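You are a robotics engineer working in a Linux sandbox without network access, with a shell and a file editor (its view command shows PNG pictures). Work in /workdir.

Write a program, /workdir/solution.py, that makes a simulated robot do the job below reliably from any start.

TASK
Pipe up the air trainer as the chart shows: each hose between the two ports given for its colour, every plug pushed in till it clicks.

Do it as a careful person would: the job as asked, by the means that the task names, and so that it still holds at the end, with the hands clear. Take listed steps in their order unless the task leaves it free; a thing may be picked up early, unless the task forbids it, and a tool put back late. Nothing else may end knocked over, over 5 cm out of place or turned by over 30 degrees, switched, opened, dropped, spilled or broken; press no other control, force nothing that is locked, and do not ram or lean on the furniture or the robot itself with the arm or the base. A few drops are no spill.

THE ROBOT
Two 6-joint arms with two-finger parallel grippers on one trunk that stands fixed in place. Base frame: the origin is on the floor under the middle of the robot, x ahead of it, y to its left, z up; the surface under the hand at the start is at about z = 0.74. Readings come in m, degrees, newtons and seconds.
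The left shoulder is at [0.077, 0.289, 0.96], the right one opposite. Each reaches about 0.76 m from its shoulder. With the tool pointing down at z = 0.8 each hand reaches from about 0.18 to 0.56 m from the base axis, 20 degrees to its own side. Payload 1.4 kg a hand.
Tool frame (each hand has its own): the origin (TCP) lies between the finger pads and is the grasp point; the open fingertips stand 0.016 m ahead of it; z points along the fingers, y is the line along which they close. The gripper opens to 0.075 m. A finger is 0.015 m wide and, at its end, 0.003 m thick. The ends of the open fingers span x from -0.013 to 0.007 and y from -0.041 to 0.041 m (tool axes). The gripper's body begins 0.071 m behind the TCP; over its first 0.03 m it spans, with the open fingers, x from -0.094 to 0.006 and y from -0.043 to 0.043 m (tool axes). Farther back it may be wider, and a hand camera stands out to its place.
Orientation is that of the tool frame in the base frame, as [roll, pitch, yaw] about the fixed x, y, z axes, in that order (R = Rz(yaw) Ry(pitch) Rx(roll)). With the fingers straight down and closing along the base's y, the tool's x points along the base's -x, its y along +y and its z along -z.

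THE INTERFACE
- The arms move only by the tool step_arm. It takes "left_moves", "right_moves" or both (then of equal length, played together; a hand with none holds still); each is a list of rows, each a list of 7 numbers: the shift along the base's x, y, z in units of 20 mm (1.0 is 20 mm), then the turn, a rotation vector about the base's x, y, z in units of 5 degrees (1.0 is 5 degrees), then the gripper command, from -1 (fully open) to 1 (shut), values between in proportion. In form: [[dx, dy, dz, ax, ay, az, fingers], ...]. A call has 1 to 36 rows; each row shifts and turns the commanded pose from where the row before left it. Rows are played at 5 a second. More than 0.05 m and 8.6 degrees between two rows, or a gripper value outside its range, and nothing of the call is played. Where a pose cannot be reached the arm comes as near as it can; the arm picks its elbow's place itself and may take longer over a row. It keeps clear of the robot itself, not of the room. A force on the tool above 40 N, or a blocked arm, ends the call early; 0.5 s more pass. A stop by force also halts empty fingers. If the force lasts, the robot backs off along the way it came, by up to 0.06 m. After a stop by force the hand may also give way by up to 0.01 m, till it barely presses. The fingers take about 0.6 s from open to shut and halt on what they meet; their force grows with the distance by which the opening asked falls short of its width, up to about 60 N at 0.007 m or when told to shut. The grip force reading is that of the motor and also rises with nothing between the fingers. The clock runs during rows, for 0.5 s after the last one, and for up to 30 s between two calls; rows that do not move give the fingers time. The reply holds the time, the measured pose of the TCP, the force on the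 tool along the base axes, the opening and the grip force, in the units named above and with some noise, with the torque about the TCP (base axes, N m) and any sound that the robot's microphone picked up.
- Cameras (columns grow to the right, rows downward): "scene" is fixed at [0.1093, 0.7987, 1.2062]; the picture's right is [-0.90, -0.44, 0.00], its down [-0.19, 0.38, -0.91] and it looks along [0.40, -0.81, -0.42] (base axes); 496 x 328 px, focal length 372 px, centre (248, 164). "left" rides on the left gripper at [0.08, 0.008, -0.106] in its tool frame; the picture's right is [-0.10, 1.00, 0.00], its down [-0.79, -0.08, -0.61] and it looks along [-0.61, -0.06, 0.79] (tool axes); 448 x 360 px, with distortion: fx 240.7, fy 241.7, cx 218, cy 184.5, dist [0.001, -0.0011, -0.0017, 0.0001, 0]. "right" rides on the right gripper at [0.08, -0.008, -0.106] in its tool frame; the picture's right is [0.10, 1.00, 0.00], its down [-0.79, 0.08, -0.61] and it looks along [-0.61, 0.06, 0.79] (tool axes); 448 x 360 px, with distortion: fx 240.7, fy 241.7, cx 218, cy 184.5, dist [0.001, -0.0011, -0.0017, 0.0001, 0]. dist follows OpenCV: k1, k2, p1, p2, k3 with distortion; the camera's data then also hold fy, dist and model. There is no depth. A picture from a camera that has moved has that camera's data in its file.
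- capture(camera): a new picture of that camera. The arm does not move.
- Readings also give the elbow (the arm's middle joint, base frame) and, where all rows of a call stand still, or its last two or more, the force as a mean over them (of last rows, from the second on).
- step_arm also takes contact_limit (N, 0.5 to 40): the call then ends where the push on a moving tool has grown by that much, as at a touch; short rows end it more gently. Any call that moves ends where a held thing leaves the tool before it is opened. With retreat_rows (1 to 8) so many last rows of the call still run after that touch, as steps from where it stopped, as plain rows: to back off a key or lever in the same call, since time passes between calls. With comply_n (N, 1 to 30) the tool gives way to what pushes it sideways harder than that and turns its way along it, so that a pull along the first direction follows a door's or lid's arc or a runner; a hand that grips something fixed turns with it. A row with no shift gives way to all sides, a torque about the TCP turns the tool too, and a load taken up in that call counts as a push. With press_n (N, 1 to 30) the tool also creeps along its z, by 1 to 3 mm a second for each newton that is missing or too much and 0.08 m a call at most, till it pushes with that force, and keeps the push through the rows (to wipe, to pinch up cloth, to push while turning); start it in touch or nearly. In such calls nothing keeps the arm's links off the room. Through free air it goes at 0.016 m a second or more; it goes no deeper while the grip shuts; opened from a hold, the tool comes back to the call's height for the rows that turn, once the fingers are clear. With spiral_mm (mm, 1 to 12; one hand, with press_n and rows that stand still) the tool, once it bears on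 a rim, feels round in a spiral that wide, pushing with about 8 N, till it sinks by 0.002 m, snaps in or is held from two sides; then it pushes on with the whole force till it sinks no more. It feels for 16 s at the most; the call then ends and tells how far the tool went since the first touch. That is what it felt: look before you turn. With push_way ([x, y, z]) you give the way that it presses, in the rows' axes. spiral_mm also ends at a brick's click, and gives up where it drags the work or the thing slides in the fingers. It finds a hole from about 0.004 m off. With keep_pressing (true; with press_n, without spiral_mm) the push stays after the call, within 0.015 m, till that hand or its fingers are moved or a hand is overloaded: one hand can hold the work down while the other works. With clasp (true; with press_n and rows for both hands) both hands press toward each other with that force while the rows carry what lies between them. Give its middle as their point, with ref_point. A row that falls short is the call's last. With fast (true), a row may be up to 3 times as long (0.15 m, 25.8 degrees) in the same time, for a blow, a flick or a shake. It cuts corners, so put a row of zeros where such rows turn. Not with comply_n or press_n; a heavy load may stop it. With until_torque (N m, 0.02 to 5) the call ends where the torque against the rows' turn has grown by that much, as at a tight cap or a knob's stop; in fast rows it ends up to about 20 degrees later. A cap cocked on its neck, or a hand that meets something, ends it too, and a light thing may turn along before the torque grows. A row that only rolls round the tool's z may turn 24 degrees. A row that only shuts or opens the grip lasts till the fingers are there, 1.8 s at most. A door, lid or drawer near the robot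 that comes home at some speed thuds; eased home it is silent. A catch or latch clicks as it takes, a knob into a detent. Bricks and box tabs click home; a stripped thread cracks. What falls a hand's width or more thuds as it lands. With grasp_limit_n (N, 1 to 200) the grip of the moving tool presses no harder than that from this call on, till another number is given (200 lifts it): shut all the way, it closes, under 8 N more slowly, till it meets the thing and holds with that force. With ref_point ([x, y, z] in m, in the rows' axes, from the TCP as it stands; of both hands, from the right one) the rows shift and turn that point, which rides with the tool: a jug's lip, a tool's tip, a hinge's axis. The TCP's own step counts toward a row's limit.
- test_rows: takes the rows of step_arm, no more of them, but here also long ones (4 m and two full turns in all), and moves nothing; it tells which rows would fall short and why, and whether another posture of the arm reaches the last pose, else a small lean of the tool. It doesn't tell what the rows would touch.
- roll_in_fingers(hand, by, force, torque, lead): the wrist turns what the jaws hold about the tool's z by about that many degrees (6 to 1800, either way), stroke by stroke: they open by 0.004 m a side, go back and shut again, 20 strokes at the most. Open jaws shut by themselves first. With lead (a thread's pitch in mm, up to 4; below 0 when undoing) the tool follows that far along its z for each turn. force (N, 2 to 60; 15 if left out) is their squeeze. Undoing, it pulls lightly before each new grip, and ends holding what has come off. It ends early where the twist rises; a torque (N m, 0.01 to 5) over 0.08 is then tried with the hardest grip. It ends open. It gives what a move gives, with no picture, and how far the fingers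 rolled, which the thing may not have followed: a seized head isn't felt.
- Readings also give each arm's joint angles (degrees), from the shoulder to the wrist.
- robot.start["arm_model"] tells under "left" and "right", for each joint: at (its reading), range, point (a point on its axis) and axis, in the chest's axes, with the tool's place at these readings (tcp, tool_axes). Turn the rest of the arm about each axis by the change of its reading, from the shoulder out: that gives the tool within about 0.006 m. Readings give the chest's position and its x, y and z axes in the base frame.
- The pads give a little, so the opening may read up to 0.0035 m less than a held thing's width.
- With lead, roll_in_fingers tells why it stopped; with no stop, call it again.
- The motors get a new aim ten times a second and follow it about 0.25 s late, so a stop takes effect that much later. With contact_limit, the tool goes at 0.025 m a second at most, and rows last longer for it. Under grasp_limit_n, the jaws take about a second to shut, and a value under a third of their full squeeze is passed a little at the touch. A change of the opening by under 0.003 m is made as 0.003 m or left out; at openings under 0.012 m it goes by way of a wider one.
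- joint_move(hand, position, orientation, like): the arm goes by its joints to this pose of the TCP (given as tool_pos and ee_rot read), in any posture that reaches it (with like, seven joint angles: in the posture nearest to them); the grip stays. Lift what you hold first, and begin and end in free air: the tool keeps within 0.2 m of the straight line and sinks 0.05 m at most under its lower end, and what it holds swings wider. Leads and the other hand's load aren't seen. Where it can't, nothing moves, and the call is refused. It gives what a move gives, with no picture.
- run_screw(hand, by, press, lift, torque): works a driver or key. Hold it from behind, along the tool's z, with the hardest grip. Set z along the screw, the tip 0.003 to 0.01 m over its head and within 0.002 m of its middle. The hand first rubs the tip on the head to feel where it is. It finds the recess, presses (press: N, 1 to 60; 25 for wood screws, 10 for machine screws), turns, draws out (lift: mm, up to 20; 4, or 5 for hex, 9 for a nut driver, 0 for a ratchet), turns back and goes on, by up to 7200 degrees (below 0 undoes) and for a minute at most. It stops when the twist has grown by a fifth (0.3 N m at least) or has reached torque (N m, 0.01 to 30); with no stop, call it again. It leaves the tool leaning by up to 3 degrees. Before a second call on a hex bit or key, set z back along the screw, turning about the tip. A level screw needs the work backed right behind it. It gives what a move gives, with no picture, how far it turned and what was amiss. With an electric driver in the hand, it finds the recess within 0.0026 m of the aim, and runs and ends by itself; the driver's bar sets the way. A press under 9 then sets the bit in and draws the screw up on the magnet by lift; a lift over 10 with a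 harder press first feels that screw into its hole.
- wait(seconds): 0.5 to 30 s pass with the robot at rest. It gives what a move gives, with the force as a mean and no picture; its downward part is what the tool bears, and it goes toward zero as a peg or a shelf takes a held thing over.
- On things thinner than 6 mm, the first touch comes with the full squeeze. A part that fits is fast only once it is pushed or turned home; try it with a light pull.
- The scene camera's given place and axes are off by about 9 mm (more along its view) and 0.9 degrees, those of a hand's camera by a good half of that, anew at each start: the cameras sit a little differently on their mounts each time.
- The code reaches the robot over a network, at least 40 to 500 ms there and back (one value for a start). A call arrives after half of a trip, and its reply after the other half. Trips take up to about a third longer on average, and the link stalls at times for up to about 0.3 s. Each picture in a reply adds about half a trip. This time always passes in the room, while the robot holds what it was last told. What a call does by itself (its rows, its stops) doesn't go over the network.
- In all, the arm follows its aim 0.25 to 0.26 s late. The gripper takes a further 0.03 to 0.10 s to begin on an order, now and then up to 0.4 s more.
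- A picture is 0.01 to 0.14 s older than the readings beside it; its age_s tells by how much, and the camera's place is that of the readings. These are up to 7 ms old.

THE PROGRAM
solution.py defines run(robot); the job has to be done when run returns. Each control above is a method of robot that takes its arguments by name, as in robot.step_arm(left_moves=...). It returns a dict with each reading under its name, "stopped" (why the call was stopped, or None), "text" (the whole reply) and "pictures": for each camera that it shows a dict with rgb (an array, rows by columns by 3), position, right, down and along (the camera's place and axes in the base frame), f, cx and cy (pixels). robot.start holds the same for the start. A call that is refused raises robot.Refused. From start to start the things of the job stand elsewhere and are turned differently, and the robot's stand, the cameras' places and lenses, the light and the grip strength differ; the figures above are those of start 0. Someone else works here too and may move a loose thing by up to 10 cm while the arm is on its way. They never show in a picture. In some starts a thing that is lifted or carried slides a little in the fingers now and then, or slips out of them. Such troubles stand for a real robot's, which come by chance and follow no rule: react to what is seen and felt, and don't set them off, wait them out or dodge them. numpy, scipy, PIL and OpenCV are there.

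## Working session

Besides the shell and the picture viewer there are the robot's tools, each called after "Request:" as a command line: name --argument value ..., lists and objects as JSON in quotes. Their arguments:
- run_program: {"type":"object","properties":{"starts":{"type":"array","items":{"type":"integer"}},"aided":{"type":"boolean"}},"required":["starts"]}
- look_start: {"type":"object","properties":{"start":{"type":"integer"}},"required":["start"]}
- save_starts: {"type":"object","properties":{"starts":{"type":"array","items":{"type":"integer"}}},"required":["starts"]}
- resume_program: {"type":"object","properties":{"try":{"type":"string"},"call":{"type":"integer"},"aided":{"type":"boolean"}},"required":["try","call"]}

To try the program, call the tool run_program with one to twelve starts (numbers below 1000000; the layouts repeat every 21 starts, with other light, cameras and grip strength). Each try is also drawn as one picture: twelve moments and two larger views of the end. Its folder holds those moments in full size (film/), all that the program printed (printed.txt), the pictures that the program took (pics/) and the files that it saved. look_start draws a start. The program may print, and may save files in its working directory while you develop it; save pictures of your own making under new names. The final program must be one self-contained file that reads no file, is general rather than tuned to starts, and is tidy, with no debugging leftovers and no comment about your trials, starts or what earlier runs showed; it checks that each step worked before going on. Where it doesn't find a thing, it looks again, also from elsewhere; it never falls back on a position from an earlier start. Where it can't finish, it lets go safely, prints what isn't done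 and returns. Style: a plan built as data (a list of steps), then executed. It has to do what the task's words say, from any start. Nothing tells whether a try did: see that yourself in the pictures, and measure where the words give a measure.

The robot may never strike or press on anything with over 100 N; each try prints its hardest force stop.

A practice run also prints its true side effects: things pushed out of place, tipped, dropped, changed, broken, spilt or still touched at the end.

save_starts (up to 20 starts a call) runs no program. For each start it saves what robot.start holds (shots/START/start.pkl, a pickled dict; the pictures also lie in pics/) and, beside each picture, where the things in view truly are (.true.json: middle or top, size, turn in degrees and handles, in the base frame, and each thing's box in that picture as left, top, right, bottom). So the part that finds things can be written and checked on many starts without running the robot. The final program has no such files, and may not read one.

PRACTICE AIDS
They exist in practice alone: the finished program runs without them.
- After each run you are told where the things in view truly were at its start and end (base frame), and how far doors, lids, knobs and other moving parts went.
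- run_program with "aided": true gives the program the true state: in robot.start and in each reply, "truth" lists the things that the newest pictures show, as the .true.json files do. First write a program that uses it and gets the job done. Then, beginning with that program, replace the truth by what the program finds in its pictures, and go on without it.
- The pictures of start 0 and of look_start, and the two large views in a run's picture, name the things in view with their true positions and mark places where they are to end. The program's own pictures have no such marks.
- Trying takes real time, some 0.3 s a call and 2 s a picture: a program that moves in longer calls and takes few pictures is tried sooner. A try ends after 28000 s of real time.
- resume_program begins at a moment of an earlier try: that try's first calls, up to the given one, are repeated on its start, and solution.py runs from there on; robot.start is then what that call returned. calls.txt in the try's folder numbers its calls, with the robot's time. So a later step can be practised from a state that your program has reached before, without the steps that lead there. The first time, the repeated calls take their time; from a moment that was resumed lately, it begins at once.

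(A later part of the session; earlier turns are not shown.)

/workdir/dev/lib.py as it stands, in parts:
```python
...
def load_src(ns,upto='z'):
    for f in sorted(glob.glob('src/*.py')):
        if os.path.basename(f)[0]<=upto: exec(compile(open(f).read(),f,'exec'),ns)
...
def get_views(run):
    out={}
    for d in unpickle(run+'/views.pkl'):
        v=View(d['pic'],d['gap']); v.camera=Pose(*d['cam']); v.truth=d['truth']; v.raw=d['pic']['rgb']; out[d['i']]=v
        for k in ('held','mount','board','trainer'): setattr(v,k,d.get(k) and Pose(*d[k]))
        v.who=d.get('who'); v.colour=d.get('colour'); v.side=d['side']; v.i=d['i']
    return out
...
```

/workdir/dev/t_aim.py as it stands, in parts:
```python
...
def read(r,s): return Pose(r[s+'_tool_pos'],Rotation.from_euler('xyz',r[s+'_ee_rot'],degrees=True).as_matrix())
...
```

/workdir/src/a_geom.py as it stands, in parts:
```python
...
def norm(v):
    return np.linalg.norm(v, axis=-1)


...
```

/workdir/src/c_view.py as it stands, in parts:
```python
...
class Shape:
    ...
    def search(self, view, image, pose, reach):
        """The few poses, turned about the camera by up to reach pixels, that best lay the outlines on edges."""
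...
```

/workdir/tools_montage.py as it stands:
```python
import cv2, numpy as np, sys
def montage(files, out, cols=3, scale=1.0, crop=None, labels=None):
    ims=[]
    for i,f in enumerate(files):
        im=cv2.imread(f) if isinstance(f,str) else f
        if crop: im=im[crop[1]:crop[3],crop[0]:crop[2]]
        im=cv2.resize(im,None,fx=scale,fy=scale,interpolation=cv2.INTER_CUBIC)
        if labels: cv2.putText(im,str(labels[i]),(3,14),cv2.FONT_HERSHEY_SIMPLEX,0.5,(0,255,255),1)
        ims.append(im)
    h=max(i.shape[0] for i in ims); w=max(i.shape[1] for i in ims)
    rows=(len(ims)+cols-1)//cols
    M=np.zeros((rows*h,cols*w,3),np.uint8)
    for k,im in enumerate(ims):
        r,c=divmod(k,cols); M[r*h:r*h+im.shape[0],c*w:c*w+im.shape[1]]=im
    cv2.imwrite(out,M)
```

```bash
cd /workdir && awk '$1>=245 && $1<=372' runs/026_start45/trace.txt | grep -v "sight" | cut -c1-220 | head -120
```

```text
246 387s < straddle [right blue main valve IN] = P(582 -84 794 az0 el0) L(541 102 897 t1 a58 g12.9) <580 -85 818 t1> <544 96 898 t1>
247 389s < close_on [right blue] = None L(541 102 897 t1 a58 g12.9) R(582 -83 819 t0 a30 g13.3) <580 -85 818 t1> <544 96 897 t1>
248 391s      push [576.2, -87.2, 825.6] F [1.4, 0.4, 16.8] <580 -85 815 t1> <543 96 898 t1>
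249 392s      push [578.6, -85.5, 828.1] F [-8.4, -3.2, 4.3] <580 -85 814 t1> <544 96 897 t1>
249 392s < push [right] = None L(541 102 897 t1 a58 g12.9) R(581 -82 813 t0 a30 g13.3) <580 -85 814 t1> <544 96 897 t1>
250 394s    ! play ['heard: snap'] 
250 394s      push [571.9, -86.9, 817.0] F [3.9, 1.4, 25.2] <580 -85 812 t1> <543 96 898 t1>
251 396s      push [578.0, -85.9, 825.2] F [-0.6, -1.2, 10.5] <580 -85 812 t2> <544 96 898 t1>
251 396s < push [right] = None L(541 102 897 t1 a58 g12.9) R(581 -82 810 t1 a30 g13.3) <580 -85 812 t2> <544 96 898 t1>
253 399s < press_home  = None L(541 102 897 t1 a58 g12.9) <580 -85 812 t2> <544 96 897 t1>
253 399s > plug_in blue supply A
253 399s < approach [left supply A] = -40 L(541 102 897 t1 a58 g12.9) <580 -85 812 t2> <544 96 897 t1>
257 406s < line_up [left blue] = None L(572 124 835 t0 a58 g12.9) <580 -85 812 t1> <576 117 835 t0>
260 409s < line_up [left blue] = None L(572 124 831 t0 a58 g12.9) <580 -85 812 t1> <577 119 830 t0>
261 409s < tip_offset [left supply A] = [-3.0, 3.1, 2.8] L(572 124 830 t0 a58 g12.9) <580 -85 812 t1> <577 119 830 t0>
263 413s < tip_offset [left supply A] = [-3.8, 3.4, -0.7] L(572 124 827 t1 a58 g12.9) <580 -85 812 t1> <576 120 826 t1>
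265 418s < tip_offset [left supply A] = [-3.7, 3.4, -0.7] L(572 125 827 t1 a58 g12.9) <580 -85 812 t1> <576 120 826 t1>
267 422s < tip_offset [left supply A] = [-3.0, 2.9, -0.7] L(573 125 827 t2 a58 g12.9) <580 -85 812 t1> <577 119 826 t3>
269 426s < tip_offset [left supply A] = [-0.7, 0.9, -0.9] L(575 123 827 t2 a58 g12.9) <580 -85 812 t1> <579 118 826 t7>
271 431s < tip_offset [left supply A] = [1.6, -0.8, -1.3] L(577 121 826 t1 a58 g12.9) <580 -85 812 t1> <580 117 826 t11>
273 435s < tip_offset [left supply A] = [2.5, -1.7, -1.5] L(578 120 826 t1 a58 g12.9) <580 -85 812 t1> <581 116 826 t13>
275 439s < tip_offset [left supply A] = [5.5, -4.1, -2.4] L(581 118 825 t1 a58 g12.9) <580 -85 812 t1> <583 114 826 t20>
275 439s < feel_in [left supply A] = False L(581 118 825 t1 a58 g12.9) <580 -85 812 t1> <583 114 826 t20>
276 439s < tip_offset [left supply A] = [5.5, -4.1, -2.4] L(581 118 825 t1 a58 g12.9) <580 -85 812 t1> <583 114 826 t20>
277 442s      push [581.0, 120.5, 841.2] F [-2.5, -0.4, -0.6] <580 -85 812 t1> <588 109 832 t19>
278 443s      push [583.9, 118.7, 843.4] F [-7.1, 2.5, 1.4] <580 -85 812 t1> <591 109 835 t19>
278 443s < push [left] = None L(590 114 836 t1 a58 g12.9) <580 -85 812 t1> <591 109 835 t19>
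279 443s < tip_offset [left supply A] = [13.4, -8.5, 5.0] L(590 113 834 t1 a58 g12.9) <580 -85 812 t1> <590 110 833 t20>
279 443s < pull_out [left supply A] = None L(590 113 834 t1 a58 g12.9) <580 -85 812 t1> <590 110 833 t20>
284 450s < line_up [left blue] = None L(568 127 838 t1 a58 g12.9) <580 -85 812 t1> <569 121 835 t20>
287 453s < line_up [left blue] = None L(568 128 831 t0 a58 g12.9) <580 -85 812 t1> <570 125 828 t20>
288 453s < tip_offset [left supply A] = [-6.9, 7.0, 3.6] L(568 128 831 t0 a58 g12.9) <580 -85 812 t1> <570 125 828 t20>
290 457s < tip_offset [left supply A] = [-10.4, 6.0, -7.9] L(565 127 820 t1 a58 g12.9) <580 -85 812 t1> <567 124 817 t21>
290 457s < feel_in [left supply A] = False L(565 127 820 t1 a58 g12.9) <580 -85 812 t1> <567 124 817 t21>
291 457s < tip_offset [left supply A] = [-10.3, 5.9, -7.8] L(565 127 820 t1 a58 g12.9) <580 -85 812 t1> <567 124 817 t21>
292 460s      push [563.7, 129.7, 829.5] F [-0.6, 0.5, -2.5] <580 -85 812 t1> <571 121 822 t19>
293 461s      push [564.1, 129.1, 828.4] F [-9.3, 2.3, 4.1] <580 -85 812 t1> <572 121 822 t20>
293 461s < push [left] = None L(570 124 824 t0 a58 g12.9) <580 -85 812 t1> <572 121 822 t20>
294 461s < tip_offset [left supply A] = [-5.5, 3.3, -3.2] L(570 125 825 t0 a58 g12.9) <580 -85 812 t1> <572 121 821 t20>
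295 464s      push [565.5, 128.1, 832.3] F [-3.3, 2.7, -2.1] <580 -85 812 t1> <572 121 823 t20>
296 465s      push [564.6, 128.6, 830.4] F [-10.0, 2.7, 2.8] <580 -85 812 t1> <572 121 823 t21>
296 465s < push [left] = None L(570 124 826 t0 a58 g12.9) <580 -85 812 t1> <572 121 823 t21>
297 465s < tip_offset [left supply A] = [-5.0, 3.3, -1.6] L(571 124 826 t0 a58 g12.9) <580 -85 812 t1> <572 121 823 t21>
297 465s < pull_out [left supply A] = None L(571 124 826 t0 a58 g12.9) <580 -85 812 t1> <572 121 823 t21>
302 470s < line_up [left blue] = None L(577 121 836 t0 a58 g12.9) <580 -85 812 t1> <579 117 834 t20>
306 474s < line_up [left blue] = None L(576 120 830 t0 a58 g12.9) <580 -85 812 t1> <578 117 827 t20>
307 474s < tip_offset [left supply A] = [0.4, -0.5, 2.0] L(576 121 830 t0 a58 g12.9) <580 -85 812 t1> <578 117 827 t20>
309 479s < tip_offset [left supply A] = [3.5, -2.9, -1.0] L(579 118 827 t0 a58 g12.9) <580 -85 812 t1> <581 115 824 t20>
311 483s < tip_offset [left supply A] = [4.1, -3.0, -1.5] L(579 118 826 t0 a58 g12.9) <580 -85 812 t1> <581 115 823 t20>
313 488s < tip_offset [left supply A] = [4.1, -3.1, -1.5] L(580 118 826 t1 a58 g12.9) <580 -85 812 t1> <582 115 823 t21>
315 492s < tip_offset [left supply A] = [4.3, -3.2, -1.7] L(580 118 826 t1 a58 g12.9) <580 -85 812 t1> <582 115 823 t21>
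317 496s < tip_offset [left supply A] = [5.8, -4.5, -2.6] L(582 117 825 t1 a58 g12.9) <580 -85 812 t1> <583 114 822 t25>
319 500s < tip_offset [left supply A] = [7.4, -5.7, -3.9] L(583 116 824 t1 a58 g12.9) <580 -85 812 t1> <584 113 821 t30>
319 500s < feel_in [left supply A] = True L(583 116 824 t1 a58 g12.9) <580 -85 812 t1> <584 113 821 t30>
320 504s      push [576.5, 122.8, 821.9] F [-8.0, 1.9, 18.0] <580 -85 812 t1> <585 112 820 t34>
321 505s      push [579.2, 121.2, 825.7] F [-11.0, 3.5, 10.7] <580 -85 812 t1> <585 112 820 t35>
321 505s < push [left] = None L(585 116 822 t1 a58 g12.9) <580 -85 812 t1> <585 112 820 t35>
322 505s < tip_offset [left supply A] = [9.3, -7.7, -5.7] L(585 115 822 t1 a58 g12.9) <580 -85 812 t1> <585 112 820 t35>
323 508s      push [579.7, 118.4, 820.0] F [-7.2, 1.6, 17.0] <580 -85 812 t1> <587 110 818 t45>
324 510s      push [581.9, 117.1, 823.9] F [-2.0, 2.0, 10.9] <580 -85 812 t1> <587 110 818 t45>
324 510s < push [left] = None L(587 112 819 t4 a58 g12.9) <580 -85 812 t1> <587 110 818 t45>
325 510s < tip_offset [left supply A] = [10.6, -8.9, -8.4] L(588 112 819 t4 a58 g12.9) <580 -85 812 t1> <587 110 818 t45>
327 511s < tip_offset [left supply A] = [10.5, -9.3, -8.5] L(588 113 819 t5 a58 g12.9) <580 -85 812 t1> <588 110 818 t45>
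329 513s < tip_offset [left supply A] = [11.0, -8.6, -8.4] L(587 111 819 t3 a58 g12.9) <580 -85 812 t1> <587 110 818 t45>
330 515s < sink [left supply A] = True L(589 113 819 t3 a58 g12.9) <580 -85 812 t1> <587 110 818 t45>
331 516s < plug_in  = None  <580 -85 812 t1> <593 110 810 t73>
331 516s > press_home blue supply A
337 524s < straddle [left blue supply A] = P(575 121 796 az0 el0)  <580 -85 812 t1> <598 135 799 t90>
339 527s X close_on the fingers missed the blue plug  <580 -85 812 t1> <598 135 799 t90>
339 527s X press_home the fingers missed the blue plug  <580 -85 812 t1> <598 135 799 t90>
339 527s > press_home blue supply A
345 533s < straddle [left blue supply A] = P(575 121 798 az0 el0)  <580 -85 812 t1> <598 135 799 t90>
347 536s X close_on the fingers missed the blue plug  <580 -85 812 t1> <598 135 799 t90>
347 536s X press_home the fingers missed the blue plug  <580 -85 812 t1> <598 135 799 t90>
347 536s > press_home blue supply A
354 544s < straddle [left blue supply A] = P(575 121 798 az0 el0)  <580 -85 812 t1> <598 135 799 t90>
356 547s X close_on the fingers missed the blue plug  <580 -85 812 t1> <598 135 799 t90>
356 547s X press_home the fingers missed the blue plug  <580 -85 812 t1> <598 135 799 t90>
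356 547s > press_home blue supply A
362 553s < straddle [left blue supply A] = P(575 121 797 az0 el0)  <580 -85 812 t1> <598 135 799 t90>
364 556s X close_on the fingers missed the blue plug  <580 -85 812 t1> <598 135 799 t90>
364 556s X press_home the fingers missed the blue plug  <580 -85 812 t1> <598 135 799 t90>
364 556s > press_home blue supply A
370 562s < straddle [left blue supply A] = P(575 121 797 az0 el0)  <580 -85 812 t1> <598 135 799 t90>
372 565s X close_on the fingers missed the blue plug  <580 -85 812 t1> <598 135 799 t90>
372 565s X press_home the fingers missed the blue plug  <580 -85 812 t1> <598 135 799 t90>
372 565s limit
372 565s real 2019 MB 151
```

```bash
cd /workdir && cat dev/feel.py; python3 dev/feel.py 026 | head -120
```

```text
import sys,glob,re,numpy as np
P={"supply A": (45, 170), "supply B": (-45, 170), "button IN": (-55, 85), "button OUT": (-55, -5),"cylinder IN": (-55, -85), "main valve PILOT": (50, 20), "main valve IN": (50, -35),"main valve OUT": (50, -90)}
for f in sorted(sum((glob.glob('/workdir/runs/%s*/trace.txt'%a) for a in sys.argv[1:]),[])):
    print(f.split('/')[-2]); seq=[]
    for l in open(f):
        m=re.search(r'< approach \[(\w+) (.*?)\] = (\S+)',l)
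        if m: side,port,az=m.group(1),m.group(2),np.radians(float(m.group(3))); fw=np.array([np.cos(az),np.sin(az)]); sw=np.array([-fw[1],fw[0]])
        if '< line_up' in l: seq=[]
        m=re.search(r'< tip_offset .*? = (\[.*?\])',l)
        if m:
            t=np.array(eval(m.group(1))); T=np.array([[float(x) for x in g] for g in re.findall(r'<(\S+) (\S+) (\S+) t',l)])
            ports=np.array([[530+P[port][0],y+P[port][1]] for y in (-50,0,50,100)])
            b=np.array([float(x) for x in re.search(side[0].upper()+r'\((\S+) (\S+) (\S+)',l).groups()])
            tr=T[np.linalg.norm(T-b,axis=1).argmin()][:2] if len(T) else b[:2]; d=tr-ports; d=d[np.linalg.norm(d,axis=1).argmin()]
            seq.append('%4.1f,%4.1f%s(%2.0f,%2.0f)'%(t[:2]@fw,t[:2]@sw,'v' if t[2]<-1.2 else '^' if t[2]>1.5 else ' ',d@fw,d@sw))
        if '< feel_in' in l: print('  %4s %s %-6s %s'%(l.split()[0],side[0],port[-6:],'T' if 'True' in l else 'F'),' '.join(seq))
026_start1075
    84 l  PILOT T -5.0, 0.7 (-5, 0) -2.8, 4.0 (-3, 3) -1.3, 0.5 (-1,-0)  0.0, 0.2v(-1,-1)  0.7, 0.6v( 1,-1)
   128 r on OUT T -5.4, 0.3^(-4, 1) -1.5,-0.3 (-1, 1)  0.9,-0.8v( 1, 0)  0.8,-0.7v( 1, 0)
   254 r lve IN T -5.0, 1.5^(-6, 2) -2.3,-4.2 (-4,-4) -2.3,-3.5 (-3,-2) -2.9,-1.8 (-4,-1) -2.4,-1.3 (-4, 1) -0.7,-0.8 (-3, 1)  1.8,-0.7v( 1, 1)
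   329 l pply A T -4.6, 0.4^(-4, 0) -0.5, 0.6v( 0, 0) -0.4, 0.6v( 0, 0)
   426 r ve OUT T -4.5, 1.1^(-3, 2) -0.5,-0.9v( 1, 1) -0.3,-0.9v( 1, 1)
   451 l der IN T -5.0, 0.2^(-6,-1) -0.3, 2.5 (-1, 2)  1.1, 0.5v( 0, 0)
   480 l der IN F -10.1, 0.2^(-11,-0) -13.6, 1.0v(-14, 0)
   498 l der IN T  0.6,-0.2^(-1,-1)  1.0, 0.6v( 0, 0)
   597 r ton IN T -6.2, 0.1^(-4, 1) -2.9, 2.2 (-2, 3) -2.8,-0.7v(-1,-0) -2.6,-0.7v( 0, 0)
   623 l pply B T -3.9,-1.1^(-5,-2) -1.3, 2.6 (-3, 2) -0.2, 0.2v(-2,-1)  0.5, 0.5v(-1,-1)
026_start113
    98 l  PILOT T -4.3, 1.0^(-6,-0)  0.1, 3.7 (-3, 2)  0.8, 1.7 (-2, 0)  1.5, 0.5 (-2,-1)  3.4, 0.8v( 1,-1)  3.7, 0.9v( 1,-1)
   146 r on OUT T -5.1,-0.8^(-7,-1) -2.7,-2.1 (-5,-1) -1.9,-0.5 (-4, 0)  0.2, 1.0 (-2, 1)  1.9,-0.3v( 0, 0)
   259 r lve IN T -4.6,-0.6^(-7, 0) -1.3,-3.7 (-4,-3) -1.1,-3.2 (-4,-2) -1.6,-1.3 (-4, 0) -0.3,-1.6 (-3,-0)  2.8,-0.4v( 0, 1)
   301 l pply A T -3.5,-0.6^(-4,-1) -0.6, 4.1 (-1, 3) -0.1, 0.4 (-1,-1)  1.0, 0.7v( 0, 0)  1.1, 0.8v( 1,-1)
   401 r ve OUT T -4.2,-0.7^(-6, 0) -1.0,-3.3 (-3,-3) -0.8,-3.5 (-3,-3) -0.7,-1.9 (-3,-2)  1.5,-0.3v(-1, 1)  1.7,-0.3v(-1, 1)
   438 l der IN T -4.6,-0.3^(-6,-1) -1.1,-0.9 (-2,-2)  1.0, 0.7v( 0, 0)
   522 r ton IN T -4.4,-0.6^(-4,-0) -2.7, 0.7 (-3, 1) -0.0,-0.4v( 0, 0)
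   567 l pply B T -4.8,-0.0^(-5,-0) -1.0, 3.5 (-2, 2)  0.2, 0.3 (-0,-1)  0.5, 0.6 ( 1,-1)  1.3, 0.7v( 1,-1)  1.1, 0.7v( 1,-1)
026_start2101
    84 l  PILOT T -4.4, 0.1^(-1,-0) -1.5, 3.5 ( 1, 3) -1.8, 2.1 ( 1, 1) -3.8, 0.5v(-1,-1)
   117 r on OUT T -4.5,-0.8^(-3,-0) -3.2,-0.3v(-2, 1)
   216 r lve IN T -5.5, 0.9 (-6, 1) -5.8,-0.2 (-6, 1) -2.9,-2.2 (-4,-1) -1.9,-2.4 (-2,-2) -3.1,-0.4 (-4, 1) -0.6,-0.2 (-1, 1)  0.8,-0.4v( 1, 0)
   298 l pply A T -3.8, 0.1^(-4,-0)  0.1, 3.3 (-1, 2)  0.5, 0.4v( 0, 0)  0.5, 0.4v( 1,-1)
   402 r ve OUT F -3.9, 0.3^(-4, 1) -1.1, 0.1 (-1, 0) -0.2,-0.3v(-1, 1)  1.2,-0.0 ( 1, 1)  1.1,-0.1 ( 1, 1)  1.2,-0.0 ( 1,-0)  1.4,-0.0 ( 1,-0)  1.5,-0.1 ( 1,-0)  2.0, 0.0 ( 1,-0)  2.5, 0.0 ( 3,-1)
   415 r ve OUT T -8.7, 0.9^(-9, 1) -9.9, 3.1v(-9, 3)
   441 r ve OUT T -0.4, 1.0 (-1, 2)  1.2,-0.4v( 1,-0)
   486 l der IN T -5.0, 1.2^(-4, 1) -1.7,-1.5 (-1,-2) -0.7, 0.5v( 0, 0)
   574 r ton IN T -5.9,-0.9^(-7,-1) -5.1, 1.2 (-7, 2) -1.8, 1.5 (-3, 3)  0.7, 1.6 (-1, 2)  1.9,-0.3v( 1, 0)
   613 l pply B T -6.1,-0.3^(-3,-1) -2.6, 0.4v( 0, 0) -2.6, 0.4v( 0, 0)
026_start220
    92 l  PILOT T -5.1, 0.5^(-3,-0) -1.6, 0.3v( 0, 0) -1.5, 0.4v( 0, 0)
   130 r on OUT T -4.9, 0.2^(-5, 0) -3.5,-0.9 (-3,-1)  0.4,-0.0v( 0, 0)
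   256 r lve IN T -4.9,-0.2^(-4, 0) -2.0,-3.6 (-2,-3) -1.1,-3.3 (-2,-3) -1.8,-0.7 (-2, 0)  0.6, 0.1v( 0, 1)  0.8, 0.0v( 1, 0)
   290 l pply A T -5.2,-1.2 ( 1,-2) -4.9, 0.3v( 1,-0)
   398 r ve OUT F -3.9,-0.4^(-3,-1) -0.8,-0.5 (-2,-3)  2.0,-1.0 ( 1,-4)  3.2,-1.4 ( 3,-4)  5.8,-1.1 ( 6,-4)
   410 r ve OUT F -10.9,-3.5^(-8,-4) -18.2, 3.5v(-15, 3)
   435 r ve OUT T  1.8,-1.4^( 3,-2)  4.1,-1.5 ( 4,-3)  6.9,-0.4 ( 8,-1)  8.6,-0.1 ( 9,-2)  4.8, 8.2v( 8, 8)
   464 r ve OUT F -5.8,-1.1^(-4,-1) -1.9,-1.2 (-2,-2) -0.6,-1.2 (-0,-4)  1.9,-0.3 ( 2,-3)  4.6,-0.9 ( 4,-3)
   483 r ve OUT F -5.4,-1.3^(-3,-2) -0.8, 0.1 (-1,-3)  0.7,-1.2 ( 0,-4)  3.1,-1.9 ( 3,-5)  5.7,-0.7 ( 5,-4)
   502 r ve OUT F -10.4,-0.6^(-8,-1) -5.6,-0.0 (-6,-4) -3.4,-1.1 (-4,-5) -1.9,-2.5 (-2,-6) -1.0,-1.1 (-2,-5)
   514 r ve OUT T -1.1,-0.3^( 1,-0) -0.1, 2.1v( 1,-1)
   604 l der IN T -4.8,-0.2 (-5, 0) -1.2,-2.1 (-2,-3) -0.2,-0.2 (-1,-1)  0.6, 0.1 ( 0, 0)  1.4, 0.1v( 1, 1)Traceback (most recent call last):
  File "/workdir/dev/feel.py", line 13, in <module>
    b=np.array([float(x) for x in re.search(side[0].upper()+r'\((\S+) (\S+) (\S+)',l).groups()])
                                  ^^^^^^^^^^^^^^^^^^^^^^^^^^^^^^^^^^^^^^^^^^^^^^^^^^^^^^^^^^
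AttributeError: 'NoneType' object has no attribute 'groups'
```

```bash
cd /workdir && awk '$1>=156 && $1<=222' runs/026_start45/trace.txt | grep -v "sight" | cut -c1-260 | head -60; cat dev/m.py; cat dev/lib.py
```

```text
156 248s < press_home  = None  <580 -30 812 t0> <475 -55 812 t1>
156 248s > fetch blue
156 248s > pick_up blue
163 260s      touch_down [471.3, 320.5, 759.3] F [8.5, -0.1, 2.2] <491 371 747 t90> <471 319 747 t90>
164 261s      touch_down [471.2, 320.4, 759.2] F [6.3, -0.3, 1.8] <491 371 747 t90> <471 319 747 t90>
165 263s < close_on [left blue] = None L(470 319 748 t90 a89 g12.9) <491 371 747 t90> <470 316 747 t90>
167 273s < pick_up  = None L(459 371 1244 t99 a89 g12.9) <472 324 865 t5> <457 370 1242 t99>
167 273s < fetch  = None L(459 371 1244 t99 a89 g12.9) <472 324 865 t5> <457 370 1242 t99>
167 273s > hand_over blue
168 280s > take_hanging right blue
187 303s < at_rest [right blue] =  L(425 8 1247 t99 a89 g12.9) <366 -18 868 t3> <427 9 1244 t100>
191 308s < at_rest [right blue] =  L(425 8 1247 t99 a89 g12.9) <366 -18 868 t3> <427 8 1244 t100>
191 308s   hose [366.0, -17.5, 985.9] [6.0, 2.0, 0.0]
191 308s < side_grasp [right] = [P(368 -19 841 az133 el2) P(362 -25 877 az54 el58)] L(425 8 1247 t99 a89 g12.9) <366 -18 868 t3> <427 8 1244 t100>
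196 314s < at_rest [right blue] =  L(425 9 1247 t99 a89 g12.9) <366 -18 868 t3> <427 8 1244 t100>
199 319s < close_on [right blue] = None L(425 9 1247 t99 a89 g12.9) R(366 -18 868 t3 a58 g13.6) <366 -19 868 t3> <427 8 1244 t100>
200 319s < take_hanging  = None L(425 9 1247 t99 a89 g12.9) R(366 -18 870 t3 a58 g13.6) <366 -19 868 t3> <427 8 1244 t100>
200 319s > let_hang right left blue
203 330s < let_hang  = None R(369 -31 1193 t12 a58 g13.6) <365 -24 1192 t11> <342 -12 887 t17>
203 330s > take_hanging left blue
207 333s < at_rest [left blue] =  R(369 -31 1194 t12 a58 g13.6) <365 -24 1192 t11> <343 -12 887 t17>
211 338s < at_rest [left blue] =  R(369 -31 1194 t12 a58 g13.6) <365 -24 1192 t11> <343 -12 887 t17>
211 338s   hose [334.7, -22.6, 1006.0] [14.0, 8.0, 0.0]
211 338s < side_grasp [left] = [P(350 -7 865 az-133 el18) P(337 -9 899 az-38 el58)] R(369 -31 1194 t12 a58 g13.6) <365 -24 1192 t11> <343 -12 887 t17>
216 344s < at_rest [left blue] =  R(369 -31 1194 t12 a58 g13.6) <365 -24 1192 t11> <343 -12 887 t17>
219 349s < close_on [left blue] = None L(345 -13 889 t18 a58 g13.3) R(369 -31 1194 t12 a58 g13.6) <365 -25 1192 t11> <345 -18 890 t18>
220 349s < take_hanging  = None L(344 -14 891 t18 a58 g13.3) R(369 -31 1194 t12 a58 g13.6) <365 -25 1192 t11> <345 -18 890 t18>
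220 349s < hand_over  = None L(344 -14 891 t18 a58 g13.3) R(369 -31 1194 t12 a58 g13.6) <365 -25 1192 t11> <345 -18 890 t18>
220 349s > plug_in blue main valve IN
220 349s < approach [right main valve IN] = 68 L(344 -14 891 t18 a58 g13.3) R(369 -31 1194 t12 a58 g13.6) <365 -25 1192 t11> <345 -18 890 t18>
220 349s < standby [left blue] = P(536 106 906 az-25 el58) L(344 -14 891 t18 a58 g13.3) R(369 -31 1194 t12 a58 g13.6) <365 -25 1192 t11> <345 -18 890 t18>
exec(open('/workdir/dev/lib.py').read())
load_src(globals())
run=sorted(glob.glob('runs/'+sys.argv[1]+'*'))[-1]
V=get_views(run)
ids=[int(a) for a in sys.argv[2].split(',')] if ',' in sys.argv[2] else [i for i in V if int(sys.argv[2].split('-')[0])<=i<=int(sys.argv[2].split('-')[1])]
ims=[]
for i in ids:
    v=V[i]; im=np.ascontiguousarray(v.raw[...,::-1]).copy()
    cv2.putText(im,'%d %s %s'%(i,v.side,v.who),(4,14),0,0.45,(0,255,255),1); ims.append(im)
c=int(sys.argv[3]) if len(sys.argv)>3 else 4
while len(ims)%c: ims.append(ims[0]*0)
cv2.imwrite('tmp/m1.png',np.vstack([np.hstack(ims[k:k+c]) for k in range(0,len(ims),c)]))
print(ids)
import sys,glob,pickle,json,time,os
os.chdir('/workdir'); sys.path.insert(0,'/workdir')
from tools_montage import montage
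def load_src(ns,upto='z'):
    for f in sorted(glob.glob('src/*.py')):
        if os.path.basename(f)[0]<=upto: exec(compile(open(f).read(),f,'exec'),ns)
def log_pics(path):
    """(name, hand, picture, last reading, truth)"""
    L=pickle.load(open(path,'rb')); last=L[0][2]; out=[]
    for i,(n,kw,r) in enumerate(L):
        if 'left_tool_pos' in r: last=r
        for h,p in r.get('pictures',{}).items():
            if h!='scene': out.append((path.split('/')[1]+'_%d%s'%(i,h[0]),h,p,last,r.get('truth')))
    return out
def unpickle(path):
    f=open(path,'rb')
    while True:
        try: d=pickle.load(f)
        except EOFError: return
        yield from (d if isinstance(d,list) else [d])
def get_views(run):
    out={}
    for d in unpickle(run+'/views.pkl'):
        v=View(d['pic'],d['gap']); v.camera=Pose(*d['cam']); v.truth=d['truth']; v.raw=d['pic']['rgb']; out[d['i']]=v
        for k in ('held','mount','board','trainer'): setattr(v,k,d.get(k) and Pose(*d[k]))
        v.who=d.get('who'); v.colour=d.get('colour'); v.side=d['side']; v.i=d['i']
    return out
def draw_plug(v,plugs,zoom=4,half=40,at=None):
    im=cv2.resize(np.ascontiguousarray(v.raw[...,::-1]),None,fx=zoom,fy=zoom,interpolation=cv2.INTER_CUBIC)
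    for p in plugs:
        loc=v.camera.inv()*p
        for q in list(PLUG.outline(v,loc)[1])+list(v.pixels(loc([[0,0,0],[0,0,0.05]]))):
            cv2.circle(im,tuple(int(round((c+.5)*zoom-.5)) for c in q),1,(255,255,255),-1)
    if half is None: return im
    c=v.pixels(v.camera.inv()(plugs[0](MIDDLE) if at is None else at)); x,y=(np.clip(c,half,v.size-half)*zoom).astype(int)
    return im[y-half*zoom:y+half*zoom,x-half*zoom:x+half*zoom]
```

```bash
cd /workdir && python3 dev/m.py 026_start45 211,216,220,254,261,275,288,325 4
```

```text
Traceback (most recent call last):
  File "/workdir/dev/m.py", line 8, in <module>
    v=V[i]; im=np.ascontiguousarray(v.raw[...,::-1]).copy()
      ~^^^
KeyError: 254
```

View /workdir/tmp/m1.png

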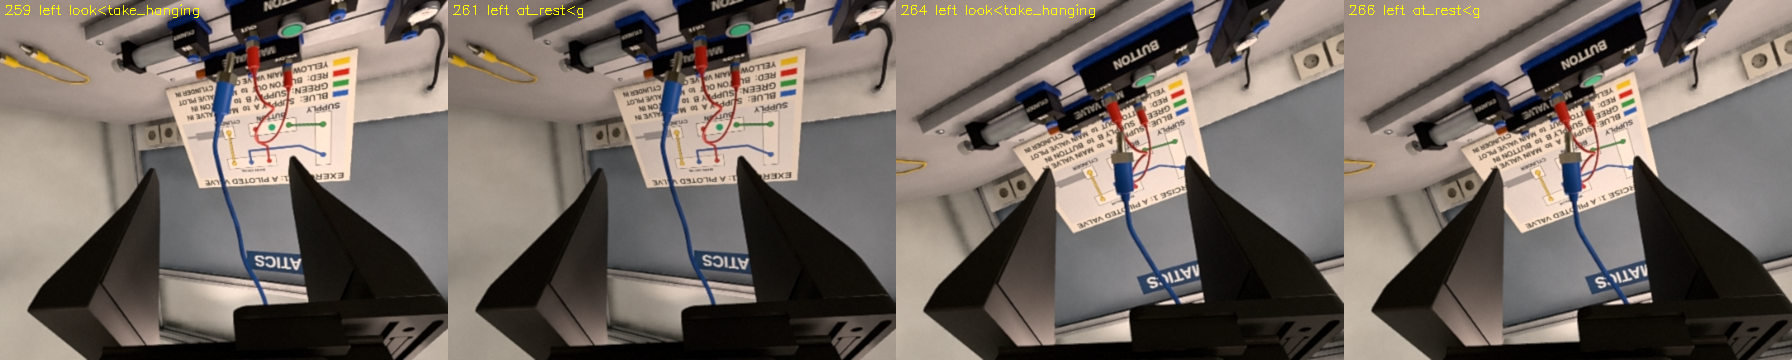

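```bash
cd /workdir && python3 - <<'E'
exec(open('/workdir/dev/lib.py').read()); load_src(globals())
V=get_views('runs/026_start45'); print([(i,V[i].who) for i in V if 200<i<340])
E
python3 dev/m.py 026_start45 211,216,220,258,261,275,288,325 4
```

```text
[(205, 'look<take_hanging'), (207, 'at_rest<g'), (209, 'look<take_hanging'), (211, 'at_rest<g'), (214, 'look<take_hanging'), (216, 'at_rest<g'), (220, 'take_hanging<g'), (222, 'look<line_up'), (224, 'look<line_up'), (226, 'look<tip_offset'), (228, 'look<tip_offset'), (230, 'look<tip_offset'), (233, 'look<tip_offset'), (235, 'look<tip_offset'), (237, 'look<tip_offset'), (243, 'look<straddle'), (256, 'look<line_up'), (258, 'look<line_up'), (261, 'look<tip_offset'), (263, 'look<tip_offset'), (265, 'look<tip_offset'), (267, 'look<tip_offset'), (269, 'look<tip_offset'), (271, 'look<tip_offset'), (273, 'look<tip_offset'), (275, 'look<tip_offset'), (276, 'look<tip_offset'), (279, 'look<tip_offset'), (281, 'look<line_up'), (285, 'look<line_up'), (288, 'look<tip_offset'), (290, 'look<tip_offset'), (291, 'look<tip_offset'), (294, 'look<tip_offset'), (297, 'look<tip_offset'), (299, 'look<line_up'), (303, 'look<line_up'), (307, 'look<tip_offset'), (309, 'look<tip_offset'), (311, 'look<tip_offset'), (313, 'look<tip_offset'), (315, 'look<tip_offset'), (317, 'look<tip_offset'), (319, 'look<tip_offset'), (322, 'look<tip_offset'), (325, 'look<tip_offset'), (327, 'look<tip_offset'), (329, 'look<tip_offset'), (335, 'look<straddle')]
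[211, 216, 220, 258, 261, 275, 288, 325]
```

View /workdir/tmp/m1.png

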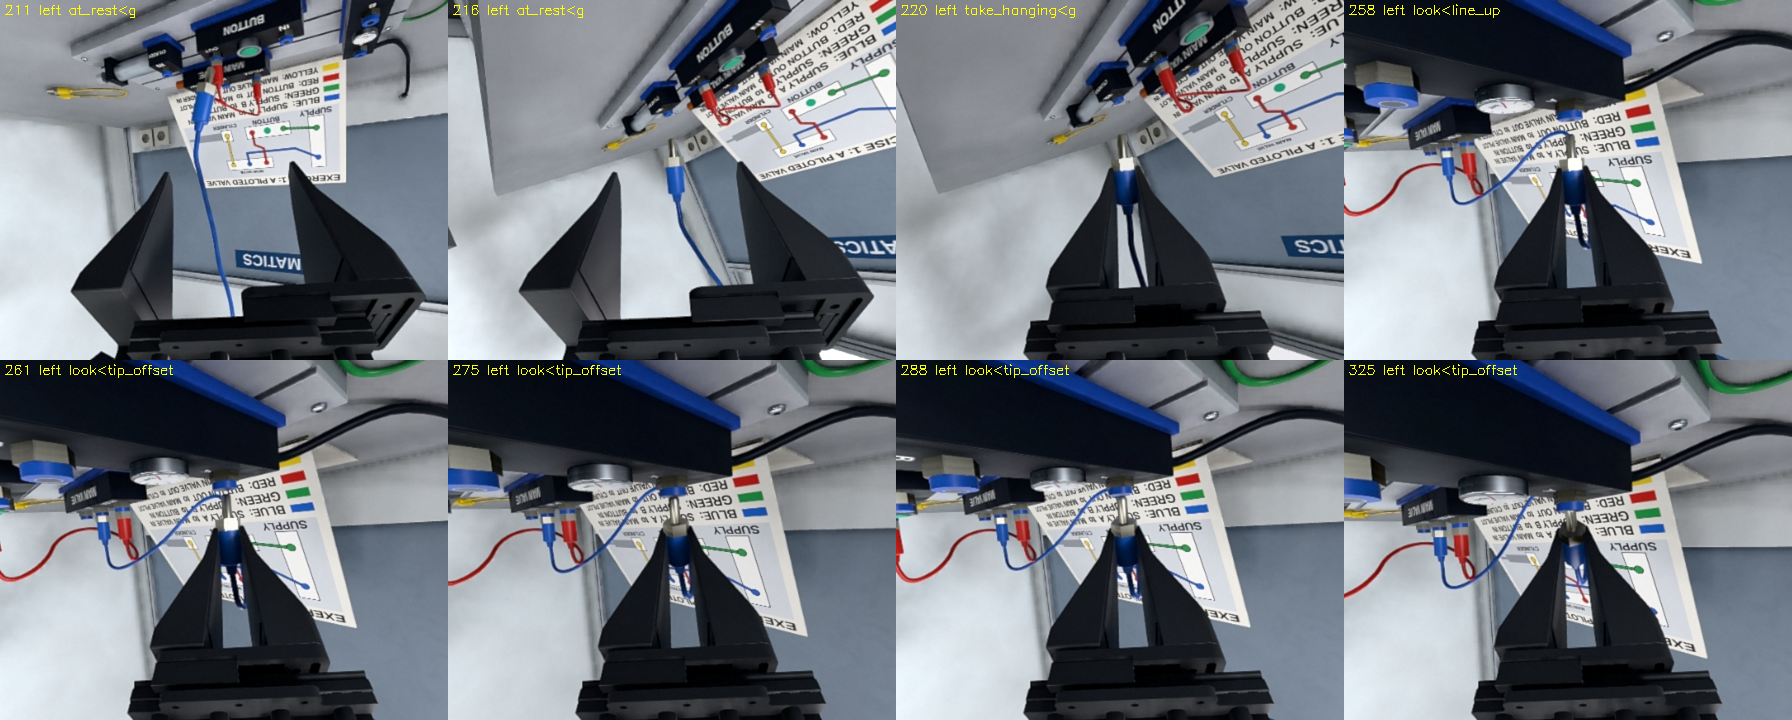

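```bash
cd /workdir && python3 - <<'E'
import re
s=open('dev/feel.py').read()
s=s.replace("""        if m:
            t=np.array(eval""","""        if m and re.search(side[0].upper()+r'\\((\\S+) (\\S+) (\\S+)',l):
            t=np.array(eval""")
s=s.replace("""seq.append('%4.1f,%4.1f%s(%2.0f,%2.0f)'%(t[:2]@fw,t[:2]@sw,'v' if t[2]<-1.2 else '^' if t[2]>1.5 else ' ',d@fw,d@sw))""",
"""k=np.linalg.norm(T-b,axis=1).argmin() if len(T) else 0; tilt=(re.findall(r'<\\S+ \\S+ \\S+ t(\\d+)',l)+['0'])[k]
            seq.append('%4.1f,%4.1f%s(%2.0f,%2.0f%s)'%(t[:2]@fw,t[:2]@sw,'v' if t[2]<-1.2 else '^' if t[2]>1.5 else ' ',d@fw,d@sw,' t'+tilt if int(tilt)>4 else ''))""")
open('dev/feel.py','w').write(s)
E
python3 dev/feel.py 02 > tmp/feel.txt; wc -l tmp/feel.txt; awk '/start/{r=$0} / F /{print r, $0}' tmp/feel.txt | cut -c1-250; grep -c " T " tmp/feel.txt
```

```text
267 tmp/feel.txt
020_start4    390 r lve IN F -4.7,-2.0^(-3,-1) -2.4,-4.7 (-1,-4) -1.1,-4.8 ( 1,-4)  1.4,-2.7 ( 3,-2)  3.3,-1.2 ( 4,-0)  6.9, 0.2 ( 8, 2)  6.0, 9.5v( 8, 9)
020_start4    408 r lve IN F -11.1,-0.3^(-9, 0) -13.5,-0.0v(-11,-1)
020_start7    181 r on OUT F -7.7, 0.7^(-12, 1) -11.2,-1.7v(-15,-1)
020_start7    314 r lve IN F -4.0,-3.8^(-4,-3) -1.2,-4.3 (-1,-4)  0.4,-4.9 ( 0,-4)  1.6,-2.0 ( 2,-1)  1.7,-1.9 ( 2,-1)  1.9,-1.8 ( 2,-1)  1.9,-1.8 ( 2,-1)  2.3,-1.7 ( 3,-1)
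020_start7    339 r lve IN F -6.8, 0.1^(-7, 0) -5.5,-2.5 (-6,-2) -4.1,-3.1 (-4,-3) -2.1,-4.1 (-3,-3)  0.3,-4.1 (-1,-3)  2.0,-2.7 ( 2,-1)  2.3,-2.2 ( 2, 0)  2.6,-2.1 ( 3,-1)
020_start7    360 r lve IN F  1.3,-0.1 ( 1, 1)  1.9,-4.8 ( 2,-5)  4.1,-4.1 ( 4,-3)  6.6,-2.2 ( 6,-1) 10.2,-0.3 (10, 1)  6.8,10.2v( 7,10)
021_start24    132 l  PILOT F -8.1, 2.5^(-9, 2) -7.1, 3.3 (-7, 2) -7.6, 1.3 (-8,-0) -5.9, 1.4 (-6,-0) -5.3, 1.8 (-6, 1) -2.6,-2.3 (-2,-3)  0.9,-1.8 ( 0,-3)  3.7,-1.1 ( 2,-2)
022_start1287    626 l pply B F -9.3,-0.4^(-14,-1) -13.2,-1.2v(-17,-1)
026_start1075    480 l der IN F -10.1, 0.2^(-11,-0) -13.6, 1.0v(-14, 0)
026_start2101    402 r ve OUT F -3.9, 0.3^(-4, 1) -1.1, 0.1 (-1, 0) -0.2,-0.3v(-1, 1)  1.2,-0.0 ( 1, 1)  1.1,-0.1 ( 1, 1)  1.2,-0.0 ( 1,-0)  1.4,-0.0 ( 1,-0)  1.5,-0.1 ( 1,-0)  2.0, 0.0 ( 1,-0)  2.5, 0.0 ( 3,-1)
026_start220    398 r ve OUT F -3.9,-0.4^(-3,-1) -0.8,-0.5 (-2,-3)  2.0,-1.0 ( 1,-4)  3.2,-1.4 ( 3,-4)  5.8,-1.1 ( 6,-4)
026_start220    410 r ve OUT F -10.9,-3.5^(-8,-4) -18.2, 3.5v(-15, 3)
026_start220    464 r ve OUT F -5.8,-1.1^(-4,-1) -1.9,-1.2 (-2,-2) -0.6,-1.2 (-0,-4)  1.9,-0.3 ( 2,-3)  4.6,-0.9 ( 4,-3)
026_start220    483 r ve OUT F -5.4,-1.3^(-3,-2) -0.8, 0.1 (-1,-3)  0.7,-1.2 ( 0,-4)  3.1,-1.9 ( 3,-5)  5.7,-0.7 ( 5,-4)
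026_start220    502 r ve OUT F -10.4,-0.6^(-8,-1) -5.6,-0.0 (-6,-4) -3.4,-1.1 (-4,-5) -1.9,-2.5 (-2,-6) -1.0,-1.1 (-2,-5)
026_start43    386 r ve OUT F -11.3, 1.4^(-11, 2) -14.0, 0.7v(-13, 1)
026_start45    275 l pply A F -4.3, 0.4^( 2, 1) -5.1, 0.2 ( 1, 1) -5.0, 0.2 ( 1, 1) -4.2, 0.3 ( 2, 1) -1.1, 0.2 ( 4, 1 t7)  1.7, 0.4v( 6, 1 t11)  3.0, 0.3v( 7, 1 t13)  6.8, 0.4v(10, 1 t20)
026_start45    290 l pply A F -9.8, 0.9^(-7, 1 t20) -11.8,-2.1v(-9,-2 t21)
026_start49    241 r lve IN F -11.5, 1.5^(-15, 3) -14.5,-0.1v(-18,-0)
026_start6313    576 r ton IN F -10.8,-0.4 (-9,-0) -13.1, 0.2v(-11, 0)
026_start6313    601 r ton IN F -0.0,-0.8 ( 1,-1) -0.4,-0.0v( 1, 1) -0.3,-0.0v( 1, 1)  1.0,-0.1v( 2, 1)  2.9,-0.2v( 3, 0 t6)  6.1,-0.3v( 6, 0 t10) 10.0,-0.5v( 7, 1 t16)
026_start6313    649 r ton IN F -5.3,-2.2 (-8,-2 t16) -11.1, 0.9v(-14, 1 t18)
026_start6313    668 r ton IN F -10.2,-0.0 (-13,-0 t16) -12.3,-1.3v(-15,-1 t18)
217
```

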